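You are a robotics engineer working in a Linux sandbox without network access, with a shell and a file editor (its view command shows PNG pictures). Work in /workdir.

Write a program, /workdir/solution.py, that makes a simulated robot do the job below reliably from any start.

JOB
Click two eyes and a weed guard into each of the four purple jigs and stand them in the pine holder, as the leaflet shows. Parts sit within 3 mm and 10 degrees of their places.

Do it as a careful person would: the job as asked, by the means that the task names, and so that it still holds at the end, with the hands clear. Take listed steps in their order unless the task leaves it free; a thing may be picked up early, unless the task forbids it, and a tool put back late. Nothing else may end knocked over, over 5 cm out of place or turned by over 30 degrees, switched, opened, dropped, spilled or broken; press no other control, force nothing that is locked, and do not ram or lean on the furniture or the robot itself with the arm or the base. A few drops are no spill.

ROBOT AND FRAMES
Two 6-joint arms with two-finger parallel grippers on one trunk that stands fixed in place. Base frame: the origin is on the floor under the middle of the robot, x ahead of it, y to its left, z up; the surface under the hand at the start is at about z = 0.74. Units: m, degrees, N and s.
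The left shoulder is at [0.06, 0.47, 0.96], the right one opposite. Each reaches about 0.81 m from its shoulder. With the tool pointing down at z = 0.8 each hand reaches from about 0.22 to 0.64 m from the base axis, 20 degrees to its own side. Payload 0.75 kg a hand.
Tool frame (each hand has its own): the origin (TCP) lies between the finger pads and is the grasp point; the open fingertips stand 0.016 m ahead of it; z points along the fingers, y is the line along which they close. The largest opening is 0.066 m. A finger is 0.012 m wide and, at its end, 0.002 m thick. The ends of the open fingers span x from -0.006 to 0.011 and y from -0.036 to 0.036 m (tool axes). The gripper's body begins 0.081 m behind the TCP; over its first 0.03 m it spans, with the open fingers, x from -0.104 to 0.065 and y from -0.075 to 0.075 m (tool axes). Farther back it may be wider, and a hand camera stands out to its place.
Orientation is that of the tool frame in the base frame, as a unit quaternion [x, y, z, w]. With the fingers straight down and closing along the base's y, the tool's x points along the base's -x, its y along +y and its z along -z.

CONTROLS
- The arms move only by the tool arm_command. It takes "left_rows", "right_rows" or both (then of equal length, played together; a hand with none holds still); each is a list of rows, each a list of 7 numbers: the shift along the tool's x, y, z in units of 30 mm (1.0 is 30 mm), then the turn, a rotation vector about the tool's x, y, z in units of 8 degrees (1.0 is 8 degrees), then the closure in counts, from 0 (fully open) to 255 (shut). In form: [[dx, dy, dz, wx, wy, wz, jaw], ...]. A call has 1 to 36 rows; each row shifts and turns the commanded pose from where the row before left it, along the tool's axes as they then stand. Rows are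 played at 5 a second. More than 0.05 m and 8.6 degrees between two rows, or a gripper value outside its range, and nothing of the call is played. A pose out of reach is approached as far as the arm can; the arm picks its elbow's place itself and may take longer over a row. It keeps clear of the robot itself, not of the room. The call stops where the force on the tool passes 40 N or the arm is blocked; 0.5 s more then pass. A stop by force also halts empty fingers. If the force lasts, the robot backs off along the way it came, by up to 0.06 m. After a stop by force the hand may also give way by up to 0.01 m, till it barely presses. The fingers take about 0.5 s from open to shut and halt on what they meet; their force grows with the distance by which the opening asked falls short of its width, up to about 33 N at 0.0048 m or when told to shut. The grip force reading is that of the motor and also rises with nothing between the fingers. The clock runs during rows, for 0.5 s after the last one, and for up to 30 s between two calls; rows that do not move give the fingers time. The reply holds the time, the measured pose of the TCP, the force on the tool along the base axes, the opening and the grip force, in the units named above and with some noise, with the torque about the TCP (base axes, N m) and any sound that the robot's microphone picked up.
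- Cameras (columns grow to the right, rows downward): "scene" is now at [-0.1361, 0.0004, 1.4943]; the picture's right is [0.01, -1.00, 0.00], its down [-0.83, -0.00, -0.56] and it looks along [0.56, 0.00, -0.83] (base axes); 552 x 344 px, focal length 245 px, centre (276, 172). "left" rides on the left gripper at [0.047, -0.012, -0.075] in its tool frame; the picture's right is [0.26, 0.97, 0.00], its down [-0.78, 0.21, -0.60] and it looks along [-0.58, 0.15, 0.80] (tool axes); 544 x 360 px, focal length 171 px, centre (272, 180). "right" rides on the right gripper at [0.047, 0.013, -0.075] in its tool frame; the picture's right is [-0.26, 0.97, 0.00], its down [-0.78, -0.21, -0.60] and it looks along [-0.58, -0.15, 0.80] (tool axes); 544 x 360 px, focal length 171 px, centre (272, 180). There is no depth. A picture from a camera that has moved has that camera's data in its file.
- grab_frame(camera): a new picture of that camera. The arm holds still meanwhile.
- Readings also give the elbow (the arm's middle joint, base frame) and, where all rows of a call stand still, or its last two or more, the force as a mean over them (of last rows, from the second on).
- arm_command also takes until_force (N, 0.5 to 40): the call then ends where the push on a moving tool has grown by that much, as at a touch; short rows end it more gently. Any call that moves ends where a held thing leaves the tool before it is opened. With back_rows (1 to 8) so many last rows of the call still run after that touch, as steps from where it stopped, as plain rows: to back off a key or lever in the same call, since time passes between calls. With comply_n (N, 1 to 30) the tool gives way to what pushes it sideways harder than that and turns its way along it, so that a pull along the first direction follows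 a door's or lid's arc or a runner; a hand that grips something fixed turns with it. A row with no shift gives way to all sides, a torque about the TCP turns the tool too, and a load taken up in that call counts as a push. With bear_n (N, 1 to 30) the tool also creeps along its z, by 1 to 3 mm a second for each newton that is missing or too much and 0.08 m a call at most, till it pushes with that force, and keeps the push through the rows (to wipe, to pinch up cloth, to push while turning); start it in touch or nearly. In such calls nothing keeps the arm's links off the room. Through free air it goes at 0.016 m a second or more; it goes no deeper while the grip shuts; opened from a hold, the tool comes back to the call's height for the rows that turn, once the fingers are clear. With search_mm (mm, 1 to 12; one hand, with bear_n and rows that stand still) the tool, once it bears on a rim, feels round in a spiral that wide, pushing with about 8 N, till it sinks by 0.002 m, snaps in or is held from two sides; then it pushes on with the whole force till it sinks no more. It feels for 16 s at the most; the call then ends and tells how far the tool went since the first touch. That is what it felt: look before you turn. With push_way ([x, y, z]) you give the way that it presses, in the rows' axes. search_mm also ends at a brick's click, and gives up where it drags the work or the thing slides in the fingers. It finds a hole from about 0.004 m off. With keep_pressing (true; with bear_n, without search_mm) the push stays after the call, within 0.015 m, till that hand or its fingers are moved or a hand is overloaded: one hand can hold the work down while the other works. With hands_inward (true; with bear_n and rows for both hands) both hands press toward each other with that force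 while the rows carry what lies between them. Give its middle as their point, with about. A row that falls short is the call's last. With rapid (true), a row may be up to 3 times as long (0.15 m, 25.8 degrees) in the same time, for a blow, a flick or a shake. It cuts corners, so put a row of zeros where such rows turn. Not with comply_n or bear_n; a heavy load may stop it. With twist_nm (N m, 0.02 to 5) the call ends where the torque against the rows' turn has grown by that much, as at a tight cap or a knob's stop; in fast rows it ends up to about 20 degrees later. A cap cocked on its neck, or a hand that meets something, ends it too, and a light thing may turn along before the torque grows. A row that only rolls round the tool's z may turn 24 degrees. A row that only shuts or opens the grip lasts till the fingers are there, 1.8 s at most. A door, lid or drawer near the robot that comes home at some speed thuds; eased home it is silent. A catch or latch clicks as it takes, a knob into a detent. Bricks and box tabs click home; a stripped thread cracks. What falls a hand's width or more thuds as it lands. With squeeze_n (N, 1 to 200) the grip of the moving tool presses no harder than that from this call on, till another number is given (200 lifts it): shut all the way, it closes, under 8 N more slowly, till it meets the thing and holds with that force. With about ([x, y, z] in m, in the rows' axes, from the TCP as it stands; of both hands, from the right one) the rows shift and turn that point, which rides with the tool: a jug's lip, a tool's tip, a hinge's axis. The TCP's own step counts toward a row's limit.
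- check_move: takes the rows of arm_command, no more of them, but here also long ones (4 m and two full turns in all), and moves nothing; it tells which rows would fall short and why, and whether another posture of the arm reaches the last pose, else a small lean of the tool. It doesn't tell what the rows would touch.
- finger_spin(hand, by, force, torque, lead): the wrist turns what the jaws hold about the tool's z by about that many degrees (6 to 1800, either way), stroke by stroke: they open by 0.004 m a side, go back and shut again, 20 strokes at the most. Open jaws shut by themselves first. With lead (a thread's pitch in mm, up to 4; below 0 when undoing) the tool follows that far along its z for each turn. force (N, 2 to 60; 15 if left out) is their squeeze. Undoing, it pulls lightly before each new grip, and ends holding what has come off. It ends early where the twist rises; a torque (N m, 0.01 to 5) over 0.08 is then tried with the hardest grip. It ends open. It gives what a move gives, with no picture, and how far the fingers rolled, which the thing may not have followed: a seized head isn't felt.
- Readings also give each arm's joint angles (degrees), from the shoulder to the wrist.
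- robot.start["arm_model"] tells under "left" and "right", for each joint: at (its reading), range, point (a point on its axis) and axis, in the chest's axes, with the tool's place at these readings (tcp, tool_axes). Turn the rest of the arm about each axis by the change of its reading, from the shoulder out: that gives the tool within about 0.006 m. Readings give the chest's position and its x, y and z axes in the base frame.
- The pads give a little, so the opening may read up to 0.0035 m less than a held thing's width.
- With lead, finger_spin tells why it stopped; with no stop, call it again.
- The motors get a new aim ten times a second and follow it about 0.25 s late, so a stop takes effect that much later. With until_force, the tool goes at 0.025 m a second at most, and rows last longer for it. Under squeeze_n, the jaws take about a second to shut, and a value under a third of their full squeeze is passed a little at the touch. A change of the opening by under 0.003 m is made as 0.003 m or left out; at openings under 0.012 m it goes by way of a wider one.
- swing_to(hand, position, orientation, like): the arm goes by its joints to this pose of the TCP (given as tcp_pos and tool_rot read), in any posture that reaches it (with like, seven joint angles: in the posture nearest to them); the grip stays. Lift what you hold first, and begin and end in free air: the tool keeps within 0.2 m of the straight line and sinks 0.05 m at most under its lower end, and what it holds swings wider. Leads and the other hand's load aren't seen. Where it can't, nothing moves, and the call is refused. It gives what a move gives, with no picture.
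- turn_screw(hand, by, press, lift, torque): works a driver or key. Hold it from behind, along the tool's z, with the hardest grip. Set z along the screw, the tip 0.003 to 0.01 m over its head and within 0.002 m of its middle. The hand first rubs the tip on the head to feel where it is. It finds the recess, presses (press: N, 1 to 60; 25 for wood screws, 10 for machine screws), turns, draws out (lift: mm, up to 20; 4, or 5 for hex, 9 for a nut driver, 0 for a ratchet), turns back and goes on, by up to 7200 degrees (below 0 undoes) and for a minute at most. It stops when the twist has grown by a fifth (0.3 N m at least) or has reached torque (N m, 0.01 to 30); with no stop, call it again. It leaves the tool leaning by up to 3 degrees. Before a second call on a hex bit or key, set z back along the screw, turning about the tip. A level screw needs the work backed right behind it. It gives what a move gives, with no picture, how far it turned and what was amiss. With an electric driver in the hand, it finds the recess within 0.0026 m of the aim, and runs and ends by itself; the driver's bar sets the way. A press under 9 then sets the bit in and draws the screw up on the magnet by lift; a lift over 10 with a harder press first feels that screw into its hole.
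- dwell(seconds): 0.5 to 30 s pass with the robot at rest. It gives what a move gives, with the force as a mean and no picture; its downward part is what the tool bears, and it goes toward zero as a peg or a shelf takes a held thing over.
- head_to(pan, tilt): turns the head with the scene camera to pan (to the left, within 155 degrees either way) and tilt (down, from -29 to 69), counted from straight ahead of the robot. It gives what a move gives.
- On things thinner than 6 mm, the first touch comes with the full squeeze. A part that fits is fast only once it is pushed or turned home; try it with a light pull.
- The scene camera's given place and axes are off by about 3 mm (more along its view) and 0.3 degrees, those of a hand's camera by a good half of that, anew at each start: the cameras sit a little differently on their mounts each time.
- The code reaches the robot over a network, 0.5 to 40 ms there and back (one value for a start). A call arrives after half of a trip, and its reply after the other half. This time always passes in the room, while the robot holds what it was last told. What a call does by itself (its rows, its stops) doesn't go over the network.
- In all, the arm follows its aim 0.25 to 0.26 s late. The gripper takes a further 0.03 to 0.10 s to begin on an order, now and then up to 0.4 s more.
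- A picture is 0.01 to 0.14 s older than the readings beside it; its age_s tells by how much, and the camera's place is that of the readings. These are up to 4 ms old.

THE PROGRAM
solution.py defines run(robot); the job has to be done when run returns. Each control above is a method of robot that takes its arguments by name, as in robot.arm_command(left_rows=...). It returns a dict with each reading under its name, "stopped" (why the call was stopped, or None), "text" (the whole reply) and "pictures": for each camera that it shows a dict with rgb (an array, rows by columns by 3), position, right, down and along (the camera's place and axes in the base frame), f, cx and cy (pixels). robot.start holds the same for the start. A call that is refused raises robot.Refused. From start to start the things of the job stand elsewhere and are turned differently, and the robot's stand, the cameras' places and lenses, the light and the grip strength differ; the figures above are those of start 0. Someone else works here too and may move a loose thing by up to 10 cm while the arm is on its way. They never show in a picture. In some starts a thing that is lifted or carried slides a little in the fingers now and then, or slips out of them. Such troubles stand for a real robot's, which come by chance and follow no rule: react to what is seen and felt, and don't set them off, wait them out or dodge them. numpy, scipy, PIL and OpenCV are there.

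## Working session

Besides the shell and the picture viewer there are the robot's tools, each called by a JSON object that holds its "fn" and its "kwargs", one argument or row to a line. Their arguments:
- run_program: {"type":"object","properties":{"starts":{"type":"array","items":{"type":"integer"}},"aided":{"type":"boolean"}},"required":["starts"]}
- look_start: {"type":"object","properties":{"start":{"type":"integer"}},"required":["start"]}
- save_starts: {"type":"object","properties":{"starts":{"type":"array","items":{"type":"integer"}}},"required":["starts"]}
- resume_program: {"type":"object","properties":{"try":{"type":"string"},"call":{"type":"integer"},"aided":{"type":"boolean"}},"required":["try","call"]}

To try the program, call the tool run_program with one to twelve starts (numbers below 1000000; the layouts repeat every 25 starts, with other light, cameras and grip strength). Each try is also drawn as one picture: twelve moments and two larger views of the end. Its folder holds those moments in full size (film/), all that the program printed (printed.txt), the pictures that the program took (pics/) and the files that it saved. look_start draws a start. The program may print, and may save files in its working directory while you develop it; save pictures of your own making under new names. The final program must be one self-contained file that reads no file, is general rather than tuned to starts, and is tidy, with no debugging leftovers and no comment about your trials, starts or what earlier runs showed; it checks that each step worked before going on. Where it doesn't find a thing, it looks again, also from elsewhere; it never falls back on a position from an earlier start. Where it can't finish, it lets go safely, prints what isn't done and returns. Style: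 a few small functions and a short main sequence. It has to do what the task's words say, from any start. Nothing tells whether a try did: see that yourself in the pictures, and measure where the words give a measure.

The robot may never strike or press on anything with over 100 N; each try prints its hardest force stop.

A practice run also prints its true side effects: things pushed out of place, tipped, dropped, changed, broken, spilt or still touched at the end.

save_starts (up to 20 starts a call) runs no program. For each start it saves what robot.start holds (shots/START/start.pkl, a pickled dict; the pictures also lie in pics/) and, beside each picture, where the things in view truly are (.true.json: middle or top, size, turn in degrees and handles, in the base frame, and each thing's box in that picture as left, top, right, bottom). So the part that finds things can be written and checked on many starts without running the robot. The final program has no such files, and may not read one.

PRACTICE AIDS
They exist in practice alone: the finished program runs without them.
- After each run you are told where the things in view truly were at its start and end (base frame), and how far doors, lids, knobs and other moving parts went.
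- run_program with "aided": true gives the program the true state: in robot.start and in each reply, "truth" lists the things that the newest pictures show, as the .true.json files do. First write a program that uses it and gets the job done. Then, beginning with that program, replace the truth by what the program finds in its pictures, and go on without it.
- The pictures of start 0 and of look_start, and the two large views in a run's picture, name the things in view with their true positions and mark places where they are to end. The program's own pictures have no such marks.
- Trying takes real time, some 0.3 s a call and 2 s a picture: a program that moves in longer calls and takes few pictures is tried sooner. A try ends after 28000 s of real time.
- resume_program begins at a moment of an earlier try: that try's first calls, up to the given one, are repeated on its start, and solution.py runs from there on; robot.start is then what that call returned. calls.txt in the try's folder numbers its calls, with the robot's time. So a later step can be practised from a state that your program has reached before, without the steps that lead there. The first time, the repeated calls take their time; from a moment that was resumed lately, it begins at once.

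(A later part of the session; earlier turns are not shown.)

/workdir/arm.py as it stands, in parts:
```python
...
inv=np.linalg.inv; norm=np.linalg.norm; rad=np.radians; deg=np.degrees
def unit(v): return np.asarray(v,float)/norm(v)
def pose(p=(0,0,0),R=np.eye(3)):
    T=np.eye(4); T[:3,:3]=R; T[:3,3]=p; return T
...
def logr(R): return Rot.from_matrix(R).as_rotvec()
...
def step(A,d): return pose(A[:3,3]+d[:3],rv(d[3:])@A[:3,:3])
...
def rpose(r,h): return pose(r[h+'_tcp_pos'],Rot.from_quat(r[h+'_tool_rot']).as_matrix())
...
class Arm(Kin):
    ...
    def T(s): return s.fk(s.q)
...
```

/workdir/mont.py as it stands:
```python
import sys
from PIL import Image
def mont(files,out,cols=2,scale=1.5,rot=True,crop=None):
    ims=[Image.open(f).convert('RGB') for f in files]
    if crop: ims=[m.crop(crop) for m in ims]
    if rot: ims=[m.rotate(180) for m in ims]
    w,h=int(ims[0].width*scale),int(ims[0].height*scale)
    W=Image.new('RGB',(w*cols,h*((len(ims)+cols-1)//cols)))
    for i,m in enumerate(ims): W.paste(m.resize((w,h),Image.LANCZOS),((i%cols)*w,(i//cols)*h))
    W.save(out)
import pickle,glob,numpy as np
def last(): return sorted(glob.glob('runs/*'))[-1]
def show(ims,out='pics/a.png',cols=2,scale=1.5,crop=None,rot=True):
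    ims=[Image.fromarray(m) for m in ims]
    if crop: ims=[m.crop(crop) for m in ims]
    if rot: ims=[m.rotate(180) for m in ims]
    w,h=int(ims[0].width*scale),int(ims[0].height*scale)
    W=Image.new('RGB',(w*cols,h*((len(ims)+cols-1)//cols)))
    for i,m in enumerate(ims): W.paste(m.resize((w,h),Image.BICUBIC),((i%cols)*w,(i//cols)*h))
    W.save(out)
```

```bash
cd /workdir; tail -n +$(($(wc -l < arm.py)+1)) solution.py; ls runs/017_start0 runs/017_start0/pics | head -60; cat runs/017_start0/calls.txt | tail -20; cat shots/0/pics/*scene*.true.json | head -c 5000
```

```text
def run(robot):
    L,R=Arm(robot,'left'),Arm(robot,'right'); log=[]
    def snap(a,tag):
        p=a.look(); log.append((tag,p,rpose(L.r,'left'),rpose(R.r,'right'))); pickle.dump(log,open('log.pkl','wb')); return p
    hold(L); hold(R)
    print(L.grip(0),L.r['left_grip_force'])
    L.move(step(L.T,np.r_[0,0,.1,0,0,0]))
    g=np.array([0.434,-0.272,0.766])
    R.fly(pose(g+[0,0,.08],ori(12)))
    for w in (0.066,0.045,0.03,0.013,0.006,0,0.03): print(R.grip(w)); snap(R,'w')
    for h in (0.04,0.025):
        R.go(pose(g+[0,0,h],ori(12))); pic=snap(R,'eye')
    R.move(pose(g+[0,0,0.07],ori(12))); R.grip(0.066)
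    for p,o in ((g+[0.02,0,0.03],ori(12,25)),(g+[0.03,0,0.035],ori(12,45)),([0.565,-0.287,0.835],ori(12,0)),([0.575,-0.287,0.82],ori(12,30))):
        R.move(pose(np.array(p)+[0,0,.02],o)); R.go(pose(p,o)); snap(R,'view')
runs/017_start0:
calls.txt
film
film.png
log.pkl
pics
printed.txt
solution.py

runs/017_start0/pics:
063_left.json
063_left.png
071_right.json
071_right.png
073_right.json
073_right.png
076_right.json
076_right.png
078_right.json
078_right.png
080_right.json
080_right.png
082_right.json
082_right.png
085_right.json
085_right.png
089_right.json
089_right.png
093_right.json
093_right.png
103_right.json
103_right.png
110_right.json
110_right.png
115_right.json
115_right.png
122_right.json
122_right.png
81 93.4 s arm_command
82 94.8 s arm_command
83 96.2 s arm_command
84 96.2 s grab_frame
85 98.2 s arm_command
86 99.6 s arm_command
87 100.9 s arm_command
88 102.2 s arm_command
89 103.6 s arm_command
90 103.6 s grab_frame
91 106.7 s arm_command
92 108.1 s arm_command
93 109.4 s arm_command
94 109.4 s grab_frame
95 111.6 s arm_command
96 112.9 s arm_command
97 114.3 s arm_command
98 115.6 s arm_command
99 116.9 s arm_command
100 117.0 s grab_frame
{"time_s": 0.0, "things": [{"name": "pine jig holder", "centre": [0.471, -0.002, 0.756], "size": [0.29, 0.115, 0.032], "yaw": -11.0, "tilt": 0, "foot_top_z": [0.74, 0.772], "box": [255, 122, 299, 184]}, {"name": "musky jig", "centre": [0.408, 0.306, 0.764], "size": [0.104, 0.019, 0.038], "yaw": -68.0, "tilt": 90, "foot_top_z": [0.755, 0.774], "box": [182, 154, 209, 168]}, {"name": "musky jig", "centre": [0.45, 0.317, 0.764], "size": [0.104, 0.019, 0.038], "yaw": -73.0, "tilt": 90, "foot_top_z": [0.755, 0.774], "box": [181, 146, 208, 159]}, {"name": "musky jig", "centre": [0.495, 0.339, 0.764], "size": [0.104, 0.019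, 0.038], "yaw": -66.0, "tilt": 90, "foot_top_z": [0.755, 0.774], "box": [178, 136, 204, 150]}, {"name": "musky jig", "centre": [0.537, 0.349, 0.764], "size": [0.104, 0.019, 0.038], "yaw": -71.0, "tilt": 90, "foot_top_z": [0.755, 0.774], "box": [178, 129, 204, 141]}, {"name": "stem eye", "centre": [0.425, -0.233, 0.763], "size": [0.013, 0.013, 0.011], "yaw": -78.0, "tilt": 0, "foot_top_z": [0.758, 0.769]}, {"name": "stem eye", "centre": [0.479, -0.221, 0.763], "size": [0.013, 0.013, 0.011], "yaw": -78.0, "tilt": 0, "foot_top_z": [0.758, 0.769]}, {"name": "stem eye", "centre": [0.434, -0.272, 0.763], "size": [0.013, 0.013, 0.011], "yaw": -78.0, "tilt": 0, "foot_top_z": [0.758, 0.769]}, {"name": "stem eye", "centre": [0.488, -0.26, 0.763], "size": [0.013, 0.013, 0.011], "yaw": -78.0, "tilt": 0, "foot_top_z": [0.758, 0.769]}, {"name": "long weed guard", "centre": [0.556, -0.244, 0.785], "size": [0.007, 0.007, 0.054], "yaw": -78.0, "tilt": 0, "foot_top_z": [0.758, 0.812]}, {"name": "stem eye", "centre": [0.442, -0.311, 0.763], "size": [0.013, 0.013, 0.011], "yaw": -78.0, "tilt": 0, "foot_top_z": [0.758, 0.769]}, {"name": "stem eye", "centre": [0.496, -0.3, 0.763], "size": [0.013, 0.013, 0.011], "yaw": -78.0, "tilt": 0, "foot_top_z": [0.758, 0.769]}, {"name": "long weed guard", "centre": [0.565, -0.287, 0.785], "size": [0.007, 0.007, 0.054], "yaw": -78.0, "tilt": 0, "foot_top_z": [0.758, 0.812]}, {"name": "stem eye", "centre": [0.451, -0.35, 0.763], "size": [0.013, 0.013, 0.011], "yaw": -78.0, "tilt": 0, "foot_top_z": [0.758, 0.769]}, {"name": "stem eye", "centre": [0.505, -0.339, 0.763], "size": [0.013, 0.013, 0.011], "yaw": -78.0, "tilt": 0, "foot_top_z": [0.758, 0.769]}, {"name": "long weed guard", "centre": [0.574, -0.33, 0.785], "size": [0.007, 0.007, 0.054], "yaw": -78.0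, "tilt": 0, "foot_top_z": [0.758, 0.812]}]}
```

```bash
cd /workdir; python -c "
from mont import *
l=pickle.load(open('runs/016_start0/log.pkl','rb'))
print([(e[0]) for e in l])
show([e[1]['rgb'] for e in l],cols=2,scale=2.5,crop=(122,60,422,280))
l=pickle.load(open('runs/017_start0/log.pkl','rb'))
show([l[i][1]['rgb'] for i in (3,7,8,9,10,12)],out='pics/b.png',cols=2,scale=2.5,crop=(122,60,422,280))
"; ls runs/004_start0/pics
```

```text
['grip', 'up', 'meet', 'view', 'view', 'view', 'view']
000_left.json
000_left.png
000_right.json
000_right.png
000_scene.json
000_scene.png
003_left.json
003_left.png
005_left.json
005_left.png
008_left.json
008_left.png
012_left.json
012_left.png
014_left.json
014_left.png
016_left.json
016_left.png
019_left.json
019_left.png
023_left.json
023_left.png
025_left.json
025_left.png
027_left.json
027_left.png
031_right.json
031_right.png
033_right.json
033_right.png
035_right.json
035_right.png
037_scene.json
037_scene.png
```

View /workdir/pics/a.png

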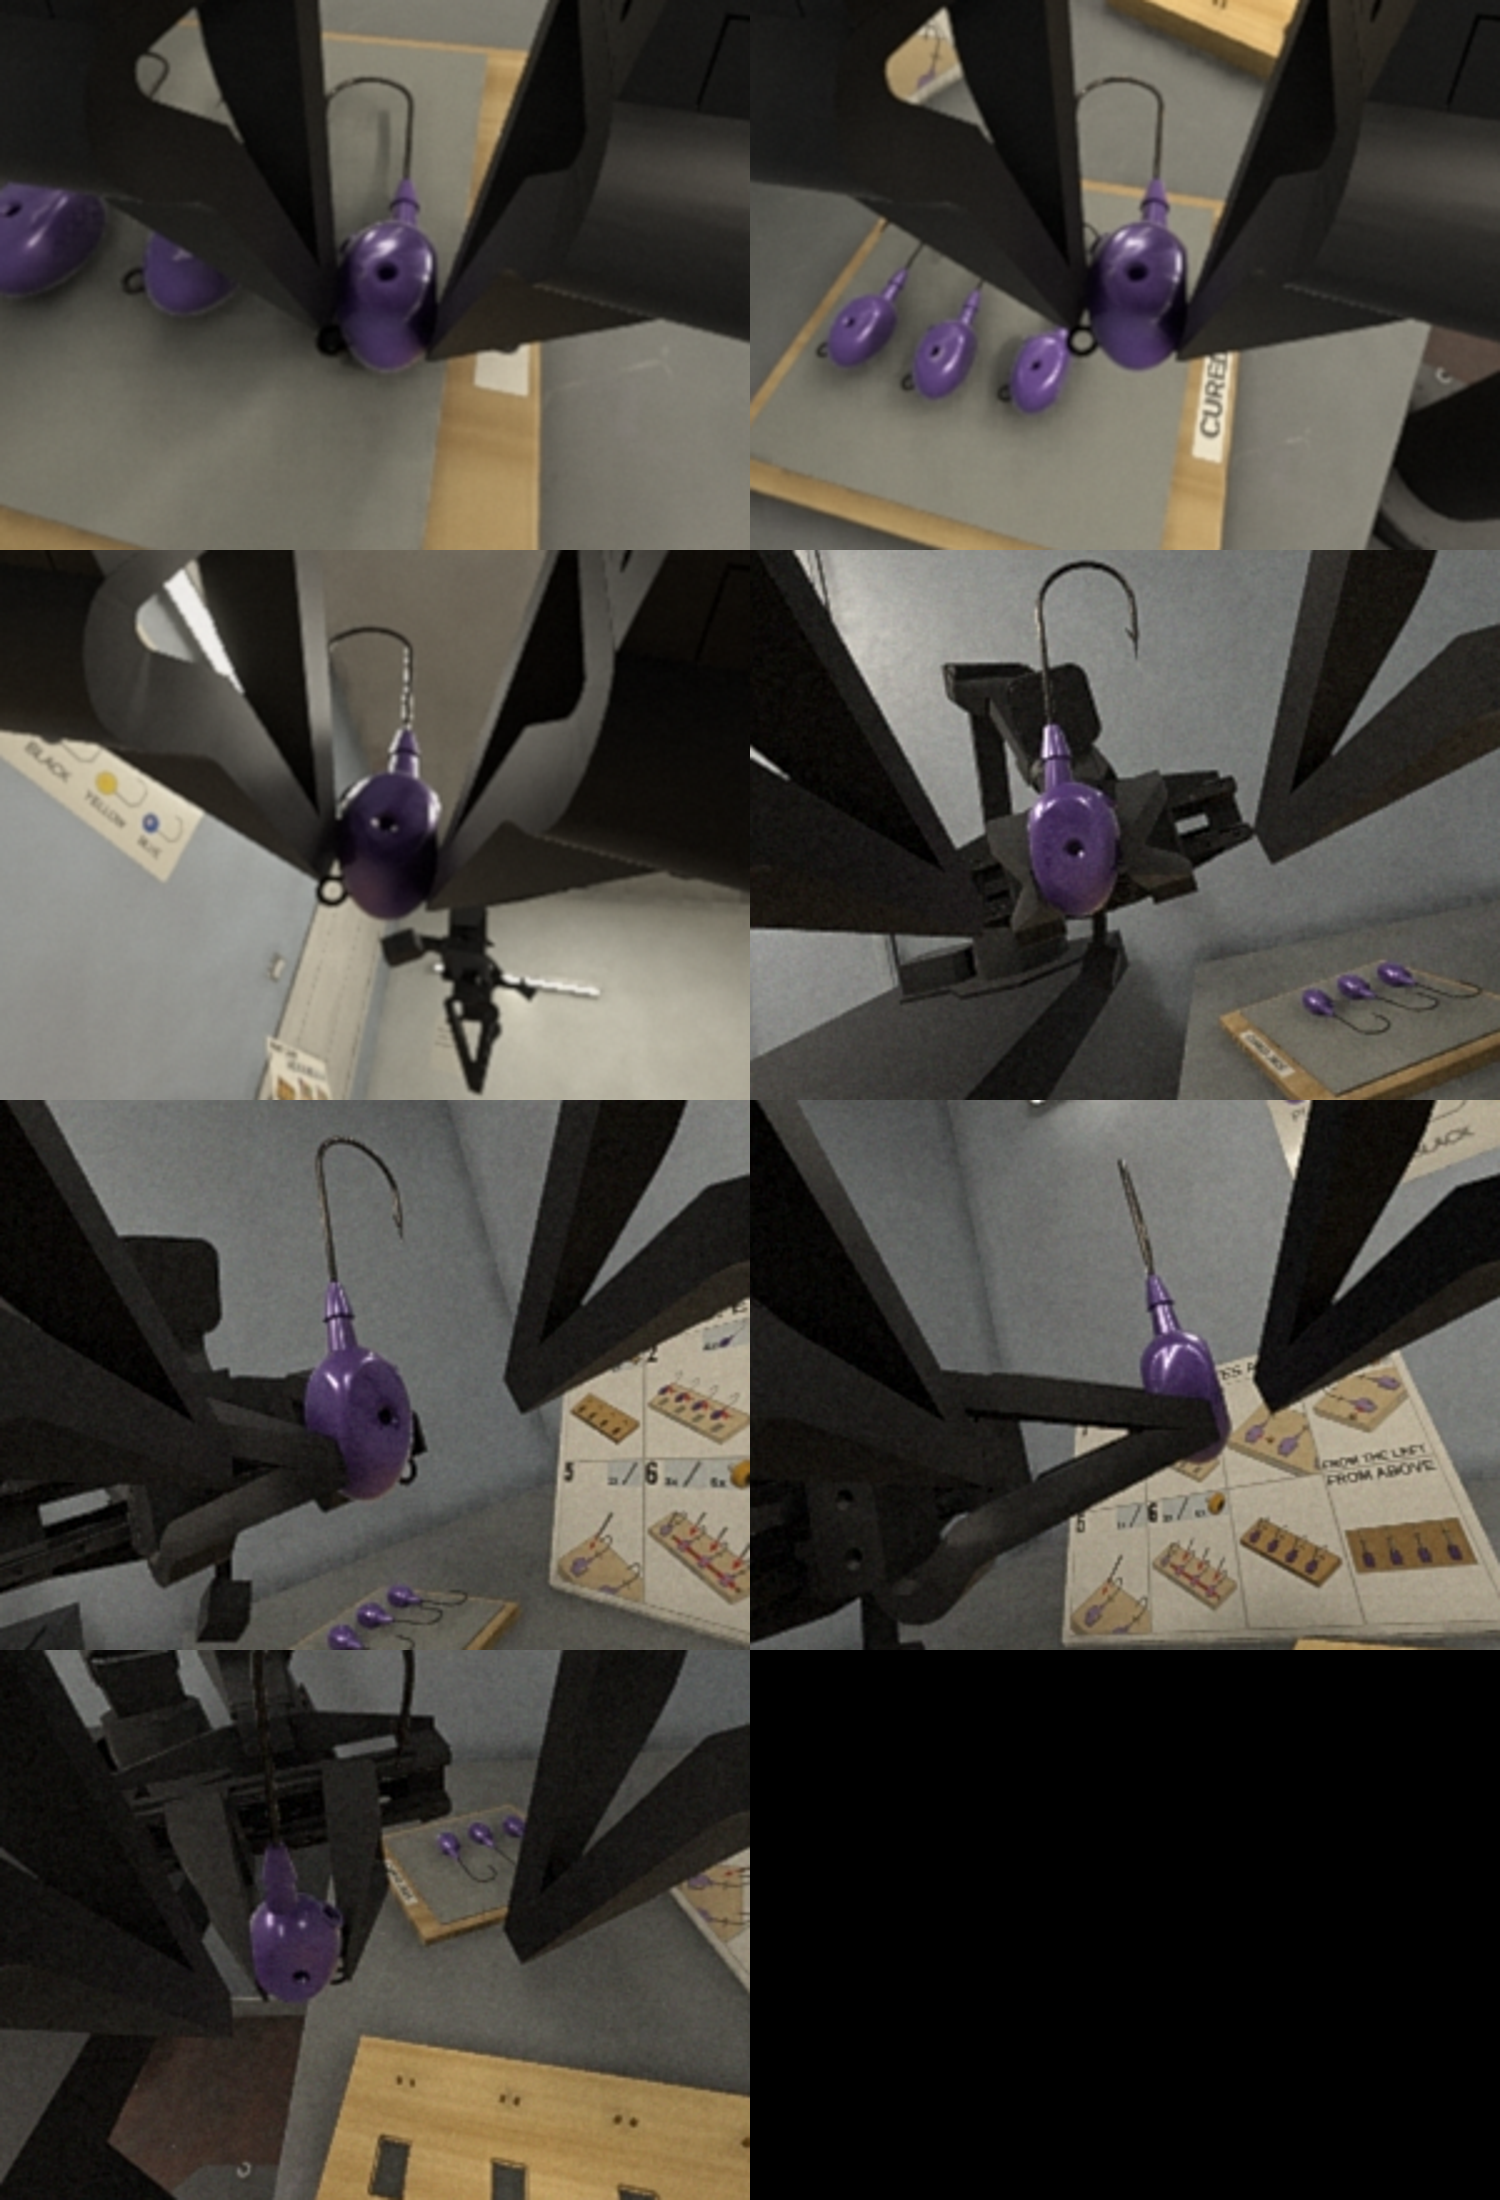

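View /workdir/pics/b.png

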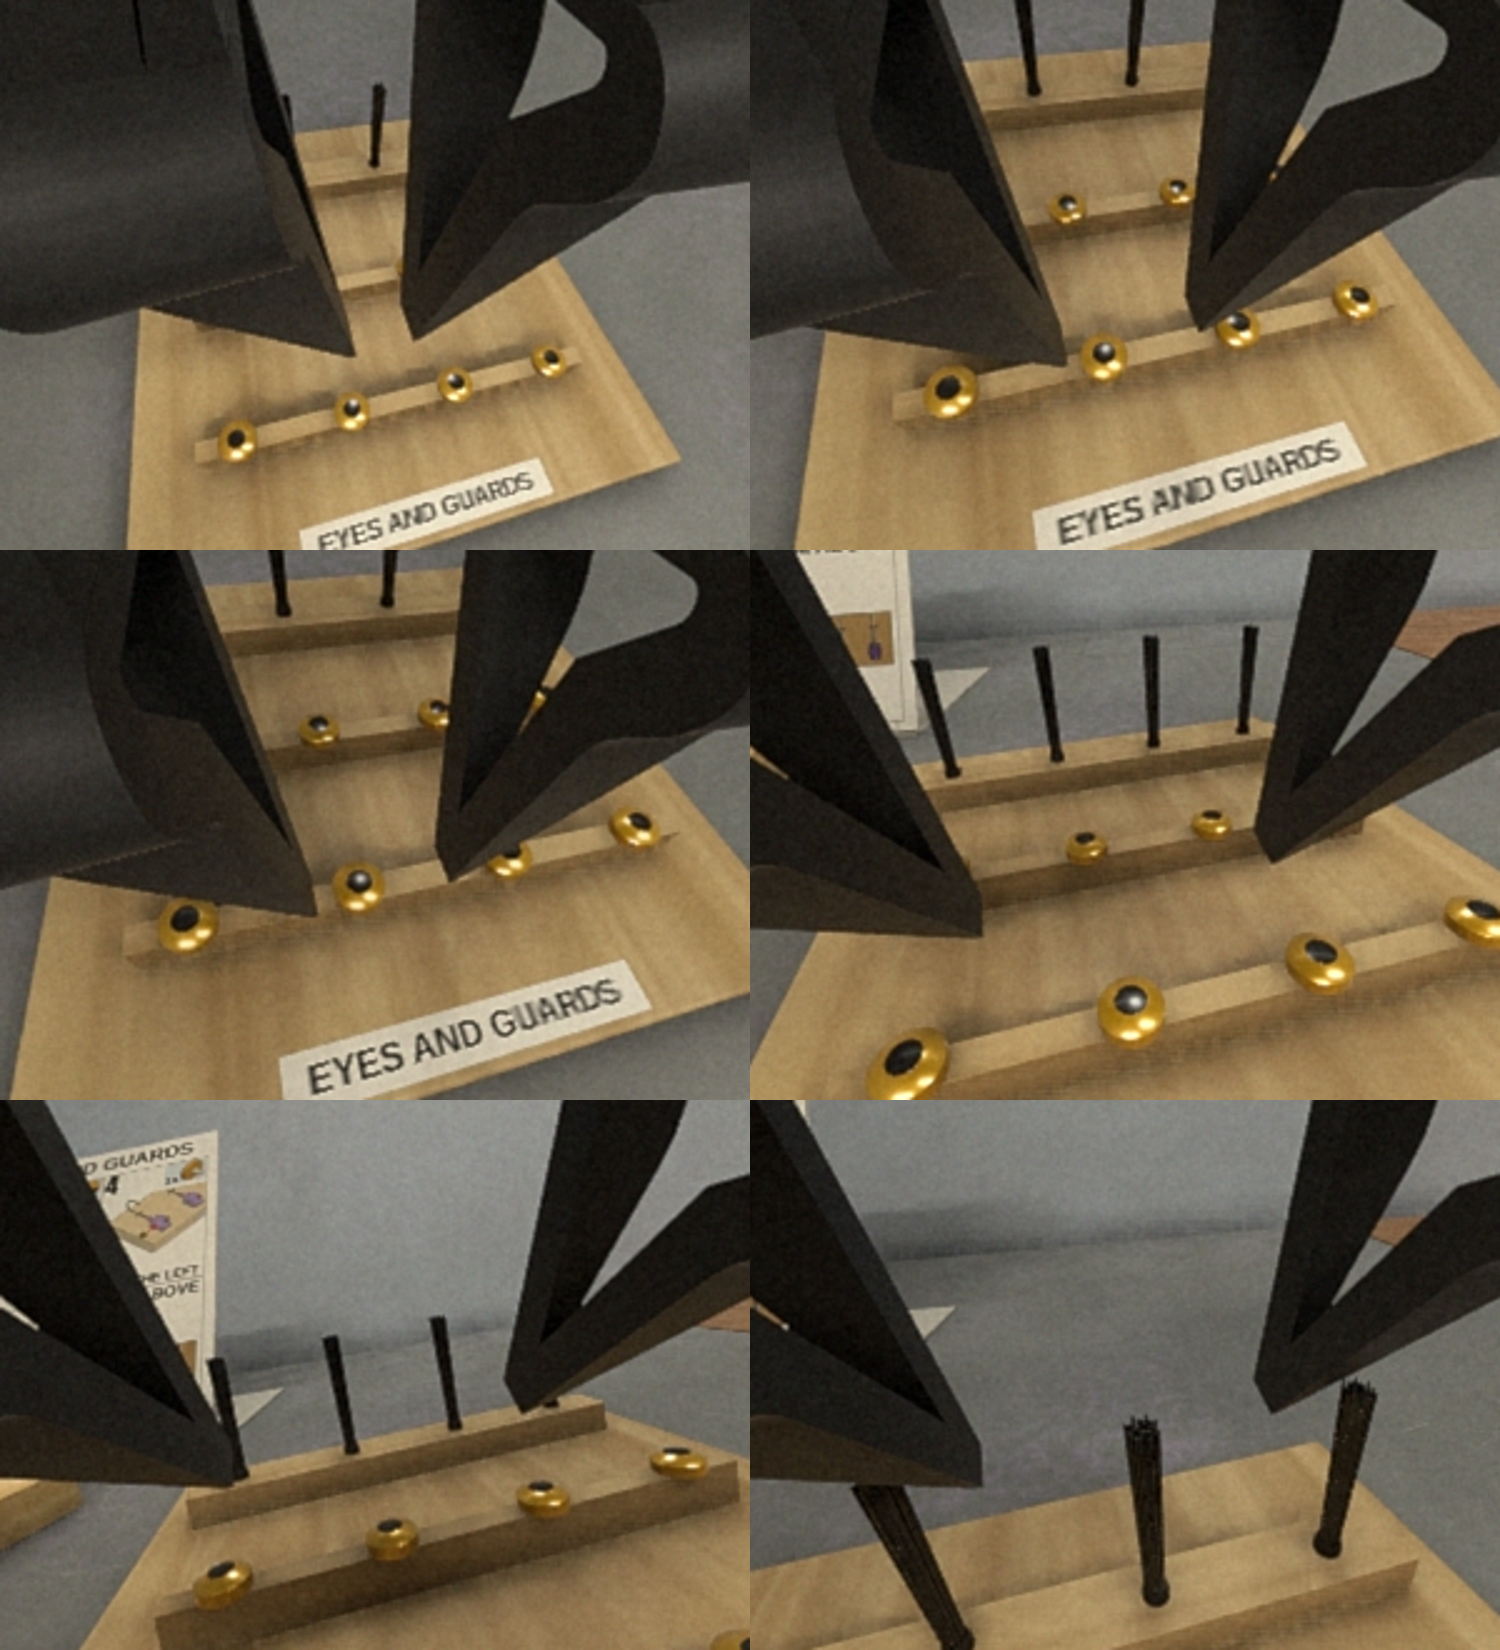

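View /workdir/start0/pics/000_scene.png

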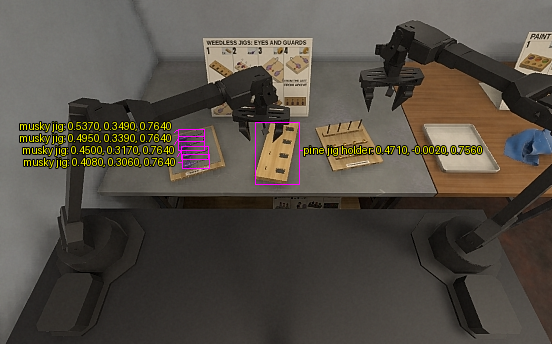

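```bash
cd /workdir; cat > f1.py <<'E'
from arm import *
from mont import *
ims=[]
for s in (0,1,2,3,4,5):
    st=pickle.load(open(f'shots/{s}/start.pkl','rb'))
    for h in ('left','right'):
        p=st['pictures'][h]; T=rpose(st,h)
        C=inv(T)@pose(p['position'],np.array([p['right'],p['down'],p['along']]).T)
        print(s,h,round(p['f'],1),p['cx'],p['cy'],(C[:3,3]*1e3).round(1),deg(logr(C[:3,:3])).round(2),st[h+'_width'],p['rgb'].shape)
        if s<4: ims.append(np.clip(255*(p['rgb']/255.)**0.6,0,255).astype(np.uint8))
show(ims,cols=2,scale=4,crop=(182,120,362,200),rot=False)
print(st.keys(),p.keys())
E
python f1.py
```

```text
0 left 171.4 272.0 180.0 [ 47.2 -11.7 -75.5] [-31.15 -23.93  72.41] 0.0659 (360, 544, 3)
0 right 171.4 272.0 180.0 [ 47.9  11.  -76.4] [-25.63 -33.33 100.84] 0.0659 (360, 544, 3)
1 left 171.4 272.0 180.0 [ 47.  -13.2 -75.5] [-31.21 -23.99  72.48] 0.0659 (360, 544, 3)
1 right 171.4 272.0 180.0 [ 46.9  13.4 -76.4] [-25.7  -33.29 100.85] 0.0659 (360, 544, 3)
2 left 171.4 272.0 180.0 [ 47.5 -12.2 -75.3] [-31.16 -23.97  72.41] 0.066 (360, 544, 3)
2 right 171.4 272.0 180.0 [ 46.   11.7 -76.5] [-25.54 -33.32 100.85] 0.066 (360, 544, 3)
3 left 171.4 272.0 180.0 [ 47.9 -12.6 -75.5] [-31.14 -23.94  72.5 ] 0.0659 (360, 544, 3)
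3 right 171.4 272.0 180.0 [ 45.9  11.9 -76.6] [-25.6  -33.28 100.91] 0.0659 (360, 544, 3)
4 left 171.4 272.0 180.0 [ 46.7 -12.2 -75.6] [-31.2  -23.94  72.4 ] 0.066 (360, 544, 3)
4 right 171.4 272.0 180.0 [ 48.8  12.8 -75.3] [-25.68 -33.45 100.72] 0.066 (360, 544, 3)
5 left 171.4 272.0 180.0 [ 47.3 -13.3 -75.4] [-31.21 -24.01  72.23] 0.066 (360, 544, 3)
5 right 171.4 272.0 180.0 [ 46.3  13.4 -76.4] [-25.64 -33.3  100.64] 0.066 (360, 544, 3)
dict_keys(['stopped', 'text', 'time', 'left_tcp_pos', 'left_tool_rot', 'left_ft_force', 'left_moment', 'left_width', 'left_grip_force', 'left_joint angles', 'left_elbow', 'right_tcp_pos', 'right_tool_rot', 'right_ft_force', 'right_moment', 'right_width', 'right_grip_force', 'right_joint angles', 'right_elbow', 'chest position', 'chest axes', 'head pan, tilt', 'pictures', 'arm_model']) dict_keys(['position', 'right', 'down', 'along', 'f', 'cx', 'cy', 'age_s', 'rgb'])
```

View /workdir/pics/a.png

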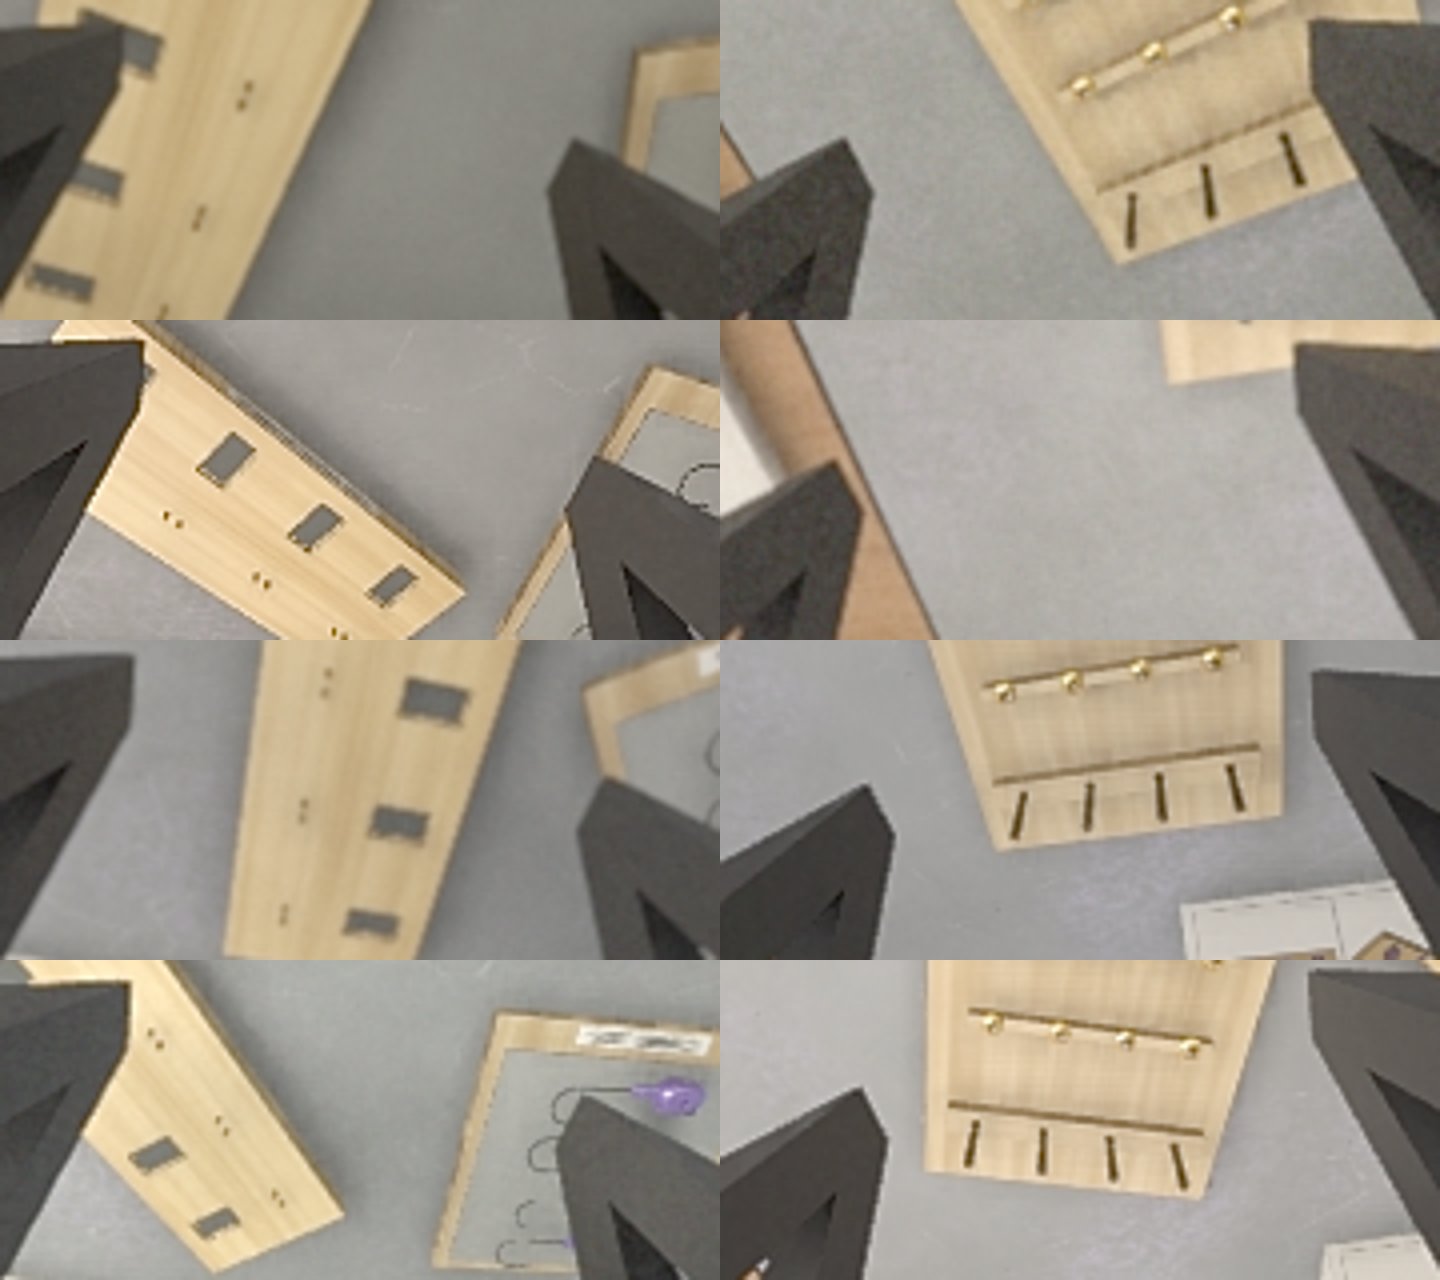

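```bash
cd /workdir; cat > vis.py <<'E'
from arm import *
def cam_of(pic): return pose(pic['position'],Rot.from_matrix(np.array([pic['right'],pic['down'],pic['along']]).T).as_matrix())
def app(T,P): return np.asarray(P,float)@T[:3,:3].T+T[:3,3]
def proj(pic,P): return P[...,:2]/P[...,2:]*pic['f']+[pic['cx']-.5,pic['cy']-.5]
def sample(img,uv):
    uv=np.asarray(uv,np.float32); return cv2.remap(img,uv[...,0],uv[...,1],cv2.INTER_CUBIC,borderMode=cv2.BORDER_REPLICATE)
def find_edge(img,uv,n,reach):
    t=np.arange(-reach-1,reach+1.01,.25)
    p=sample(img,uv[:,None]+n[:,None]*t[None,:,None]); g=p[:,6:]-p[:,:-6]; t=t[3:-3]
    k=np.clip(g.argmax(1),1,len(t)-2); i=np.arange(len(k)); a,b,c=g[i,k-1],g[i,k],g[i,k+1]
    return t[k]+.25*np.clip((a-c)/(2*(a-2*b+c)-1e-9),-1,1),b
def draw(pic,sets,crop=None,scale=4,gamma=0.7,rot=False):
    im=np.clip(255*(pic['rgb']/255.)**gamma,0,255).astype(np.uint8)
    x0,y0,x1,y1=crop or (0,0,im.shape[1],im.shape[0])
    im=cv2.resize(im[y0:y1,x0:x1],None,fx=scale,fy=scale,interpolation=cv2.INTER_CUBIC)
    for uv,c in zip(sets,[(0,255,0),(255,0,0),(0,200,255),(255,255,0),(255,0,255),(255,255,255)]*5):
        for u in np.reshape(uv,(-1,2)):
            if np.abs(u).max()<3000: cv2.circle(im,tuple(np.round(((u-[x0,y0]+.5)*scale-.5)*16).astype(int).tolist()),14,c,-1,cv2.LINE_AA,4)
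    return im[::-1,::-1].copy() if rot else im
def sheet(ims,cols=2,out='pics/a.png'):
    ims=list(ims)
    while len(ims)%cols: ims.append(np.zeros_like(ims[0]))
    cv2.imwrite(out,np.vstack([np.hstack(ims[i:i+cols]) for i in range(0,len(ims),cols)])[...,::-1])
E
cat > f2.py <<'E'
from vis import *
from scipy.optimize import least_squares
D=[]
for s in range(25):
    st=pickle.load(open(f'shots/{s}/start.pkl','rb'))
    for h in ('left','right'):
        p=st['pictures'][h]; D.append((2*s+(h=='right'),p,inv(rpose(st,h))@cam_of(p),0.066))
l=pickle.load(open('runs/017_start0/log.pkl','rb'))
import re
print(open('runs/017_start0/printed.txt').read()[:300])
# raw look
ims=[draw(l[i][1],[],(172,110,372,260),3.5) for i in (0,1,2,3,4,5)]
sheet(ims)
E
python f2.py
```

```text
0.023 32.9
0.0659
0.045
0.0299
0.013
0.0061
0.0
0.0299
```

View /workdir/pics/a.png

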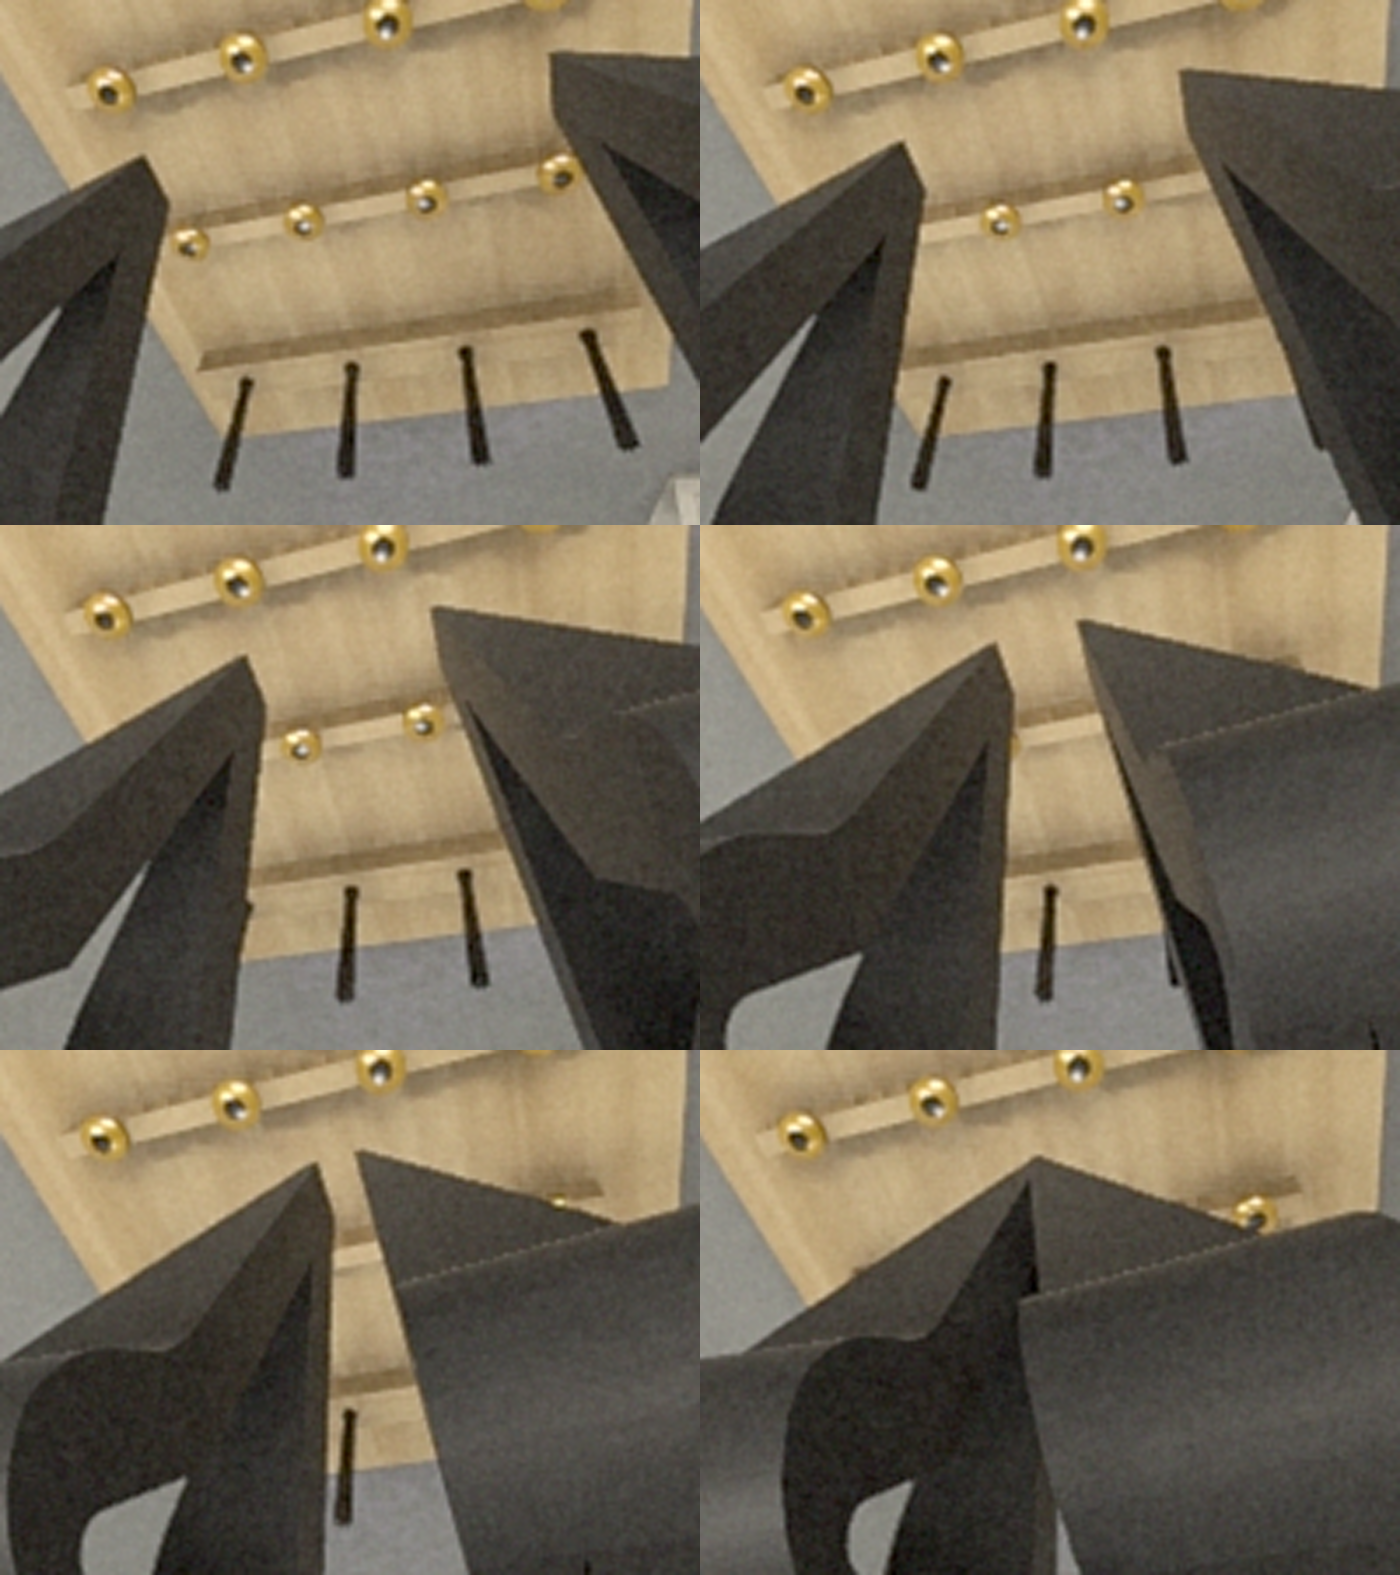

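```bash
cd /workdir; cat > f2.py <<'E'
from vis import *
from scipy.optimize import least_squares
from scipy.sparse import lil_matrix
D=[]
for s in range(25):
    st=pickle.load(open(f'shots/{s}/start.pkl','rb'))
    for h in ('left','right'):
        p=st['pictures'][h]; D.append((2*s+(h=='right'),p,inv(rpose(st,h))@cam_of(p),0.0659))
l=pickle.load(open('runs/017_start0/log.pkl','rb'))
W=[.0659,.045,.0299,.013]
D+=[(1,l[i][1],D[1][2],W[i]) for i in range(4)]
man=[[(145,155),(168,203),(0,237),(103,525),(551,52),(553,115),(700,58),(700,370)],
[(905,142),(925,190),(700,260),(888,525),(1181,70),(1188,130),(1400,90),(1362,525)],
[(247,655),(267,705),(0,795),(232,1050),(432,606),(443,668),(700,645),(588,1050)],
[(997,643),(1015,693),(700,820),(995,1050),(1078,620),(1093,682),(1370,690),(1235,1050)]]
man=(np.array(man,float)-np.array([[0,0],[700,0],[0,525],[700,525]])[:,None]+.5)/3.5-.5+[172,110]
# params per finger: A(3) B(3) Nxy Fxy at z=-0.01
def pts(x,w):
    o=[]
    for k,s in enumerate((-1,1)):
        v=x[10*k:10*k+10]*1e-3; o.append(np.array([v[:3],v[3:6],[*v[6:8],-.01],[*v[8:],-.01]])*[1,s,1]+[0,s*w/2,0])
    return o
def ld(u,a,b): d=unit(b-a); return (u-a)@np.array([-d[1],d[0]])
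def r0(x):
    r=[]
    for i in range(4):
        for k,P in enumerate(pts(x,W[i])):
            u=proj(l[i][1],app(inv(D[1][2]),P)); m=man[i,4*k:4*k+4]
            r+=[*(u[:2]-m[:2]).ravel(),ld(m[2],u[0],u[2]),ld(m[3],u[1],u[3])]
    return np.array(r)
x=least_squares(r0,np.tile([7,0,16,-3,0,16,15,12,-12,0],2).astype(float)).x
print(x.reshape(2,10).round(1),np.abs(r0(x)).max())
cam=np.zeros((50,6))
def seg(x,w):
    out=[]
    for k,(A,B,N,F) in enumerate(pts(x,w)):
        s=(1,-1)[k]
        for a,b,ts in ((N,A,np.linspace(.2,.92,12)),(A,B,np.linspace(.25,.75,5)),(B,F,np.linspace(.1,.9,12))):
            for t in ts: out.append([a+t*(b-a),a+t*(b-a)+s*1e-4*unit(b-a)])
    return np.array(out)
def uvs(x,c,d,S=None):
    C=step(d[2],np.r_[c[:3]*1e-3,rad(c[3:])]); return proj(d[1],app(inv(C),seg(x,d[3]) if S is None else S))
G=[cv2.GaussianBlur(d[1]['rgb'].astype(np.float32).mean(2),(0,0),.5) for d in D]
for reach in (7,4,2,2):
    M=[]
    for d,g in zip(D,G):
        u=uvs(x,cam[d[0]],d); t=u[:,1]-u[:,0]; t/=norm(t,axis=1)[:,None]; n=np.c_[t[:,1],-t[:,0]]
        o,b=find_edge(g,u[:,0],n,reach); M.append((u[:,0]+o[:,None]*n,n,b>8))
    def res(y):
        x=y[:20];c=y[20:].reshape(50,6); S={w:seg(x,w) for w in W}
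        return np.concatenate([((uvs(x,c[d[0]],d,S[d[3]])[:,0]-m)*n).sum(1)*ok/.2*(3 if d[3]<.06 else 1) for d,(m,n,ok) in zip(D,M)]+[(c/[1.5,1.5,1.5,.17,.17,.17]).ravel()])
    sp=lil_matrix((58*len(D)+300,320))
    for i,d in enumerate(D): sp[58*i:58*i+58,:20]=1; sp[58*i:58*i+58,20+6*d[0]:26+6*d[0]]=1
    for i in range(300): sp[58*len(D)+i,20+i]=1
    s=least_squares(res,np.r_[x,cam.ravel()],jac_sparsity=sp,loss='soft_l1',f_scale=2,x_scale='jac',max_nfev=40); x=s.x[:20];cam=s.x[20:].reshape(50,6)
    print(reach,np.median(np.abs(s.fun[:-300]))*.2,x.reshape(2,10).round(2))
for k in (0,1):
    print(cam[k::2].mean(0).round(2),cam[k::2].std(0).round(2))
    tr=np.array([D[i][2][:3,3]*1e3+cam[i,:3] for i in range(k,50,2)]); print('true',tr.mean(0).round(2),tr.std(0).round(2))
    gv=np.array([D[i][2][:3,3]*1e3 for i in range(k,50,2)]); print('given',gv.mean(0).round(2),gv.std(0).round(2))
    print('rot',np.mean([deg(logr(D[i][2][:3,:3])) for i in range(k,50,2)],0),np.std([deg(logr(D[i][2][:3,:3])) for i in range(k,50,2)],0))
print(cam[:2])
sheet([draw(D[i][1],[uvs(x,cam[D[i][0]],D[i])[:,0]],(172,110,372,220),3.5) for i in (0,3,4,51,52,53)])
E
time python f2.py
```

```text
[[ 10.6   1.1  12.7   2.1   0.5  10.7   9.6  31.2  -7.3   3.4]
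 [ 10.9  -0.7  12.7   0.9  -0.8  11.7  15.9   8.8 -11.5   2.6]] 2.911740583556943
7 0.12240359454823356 [[  9.06   0.37  15.63  -0.94   0.16  15.22  17.16   0.53 -10.21   2.77]
 [  8.94   0.05  16.41  -0.76  -0.32  15.17  14.4   11.77 -10.08   2.37]]
4 0.11344346575653252 [[  8.69   0.2   15.68  -0.98  -0.25  14.58  15.71   4.8   -9.64   2.09]
 [  8.74   0.37  16.37  -1.12   0.02  15.24  13.74  13.26 -10.67   2.83]]
2 0.1108678862743393 [[  8.72   0.18  15.74  -0.95  -0.27  14.48  14.56   9.17  -9.66   2.09]
 [  8.71   0.41  16.38  -1.14   0.05  15.23  13.8   12.89 -10.63   2.83]]
2 0.11769583141961837 [[  8.71   0.2   15.82  -0.97  -0.26  14.54  14.11  10.91  -9.72   2.13]
 [  8.68   0.4   16.46  -1.17   0.04  15.29  13.69  13.26 -10.72   2.84]]
[ 0.14 -0.08 -0.38 -0.    0.02 -0.33] [1.58 0.94 1.8  0.1  0.09 0.26]
true [ 47.38 -12.6  -75.82] [1.53 1.   1.79]
given [ 47.23 -12.52 -75.43] [0.41 0.43 0.12]
rot [-31.16776412 -23.98029909  72.40566074] [0.07164695 0.06518235 0.0547795 ]
[-0.09  0.16  0.55  0.05 -0.02  0.13] [2.08 1.48 1.92 0.13 0.1  0.08]
true [ 46.82  12.45 -75.78] [1.75 1.16 1.88]
given [ 46.91  12.29 -76.34] [0.9  0.85 0.28]
rot [-25.66553841 -33.35560924 100.78044611] [0.08215257 0.0903518  0.07591411]
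[[ 0.42113622  0.78931012 -0.50661851 -0.04272894 -0.12947049 -0.40796772]
 [-2.22555332  1.9048251   2.37855476  0.30904522  0.03651732  0.14065969]]
real	0m17.248s
user	0m17.326s
sys	0m0.103s
```

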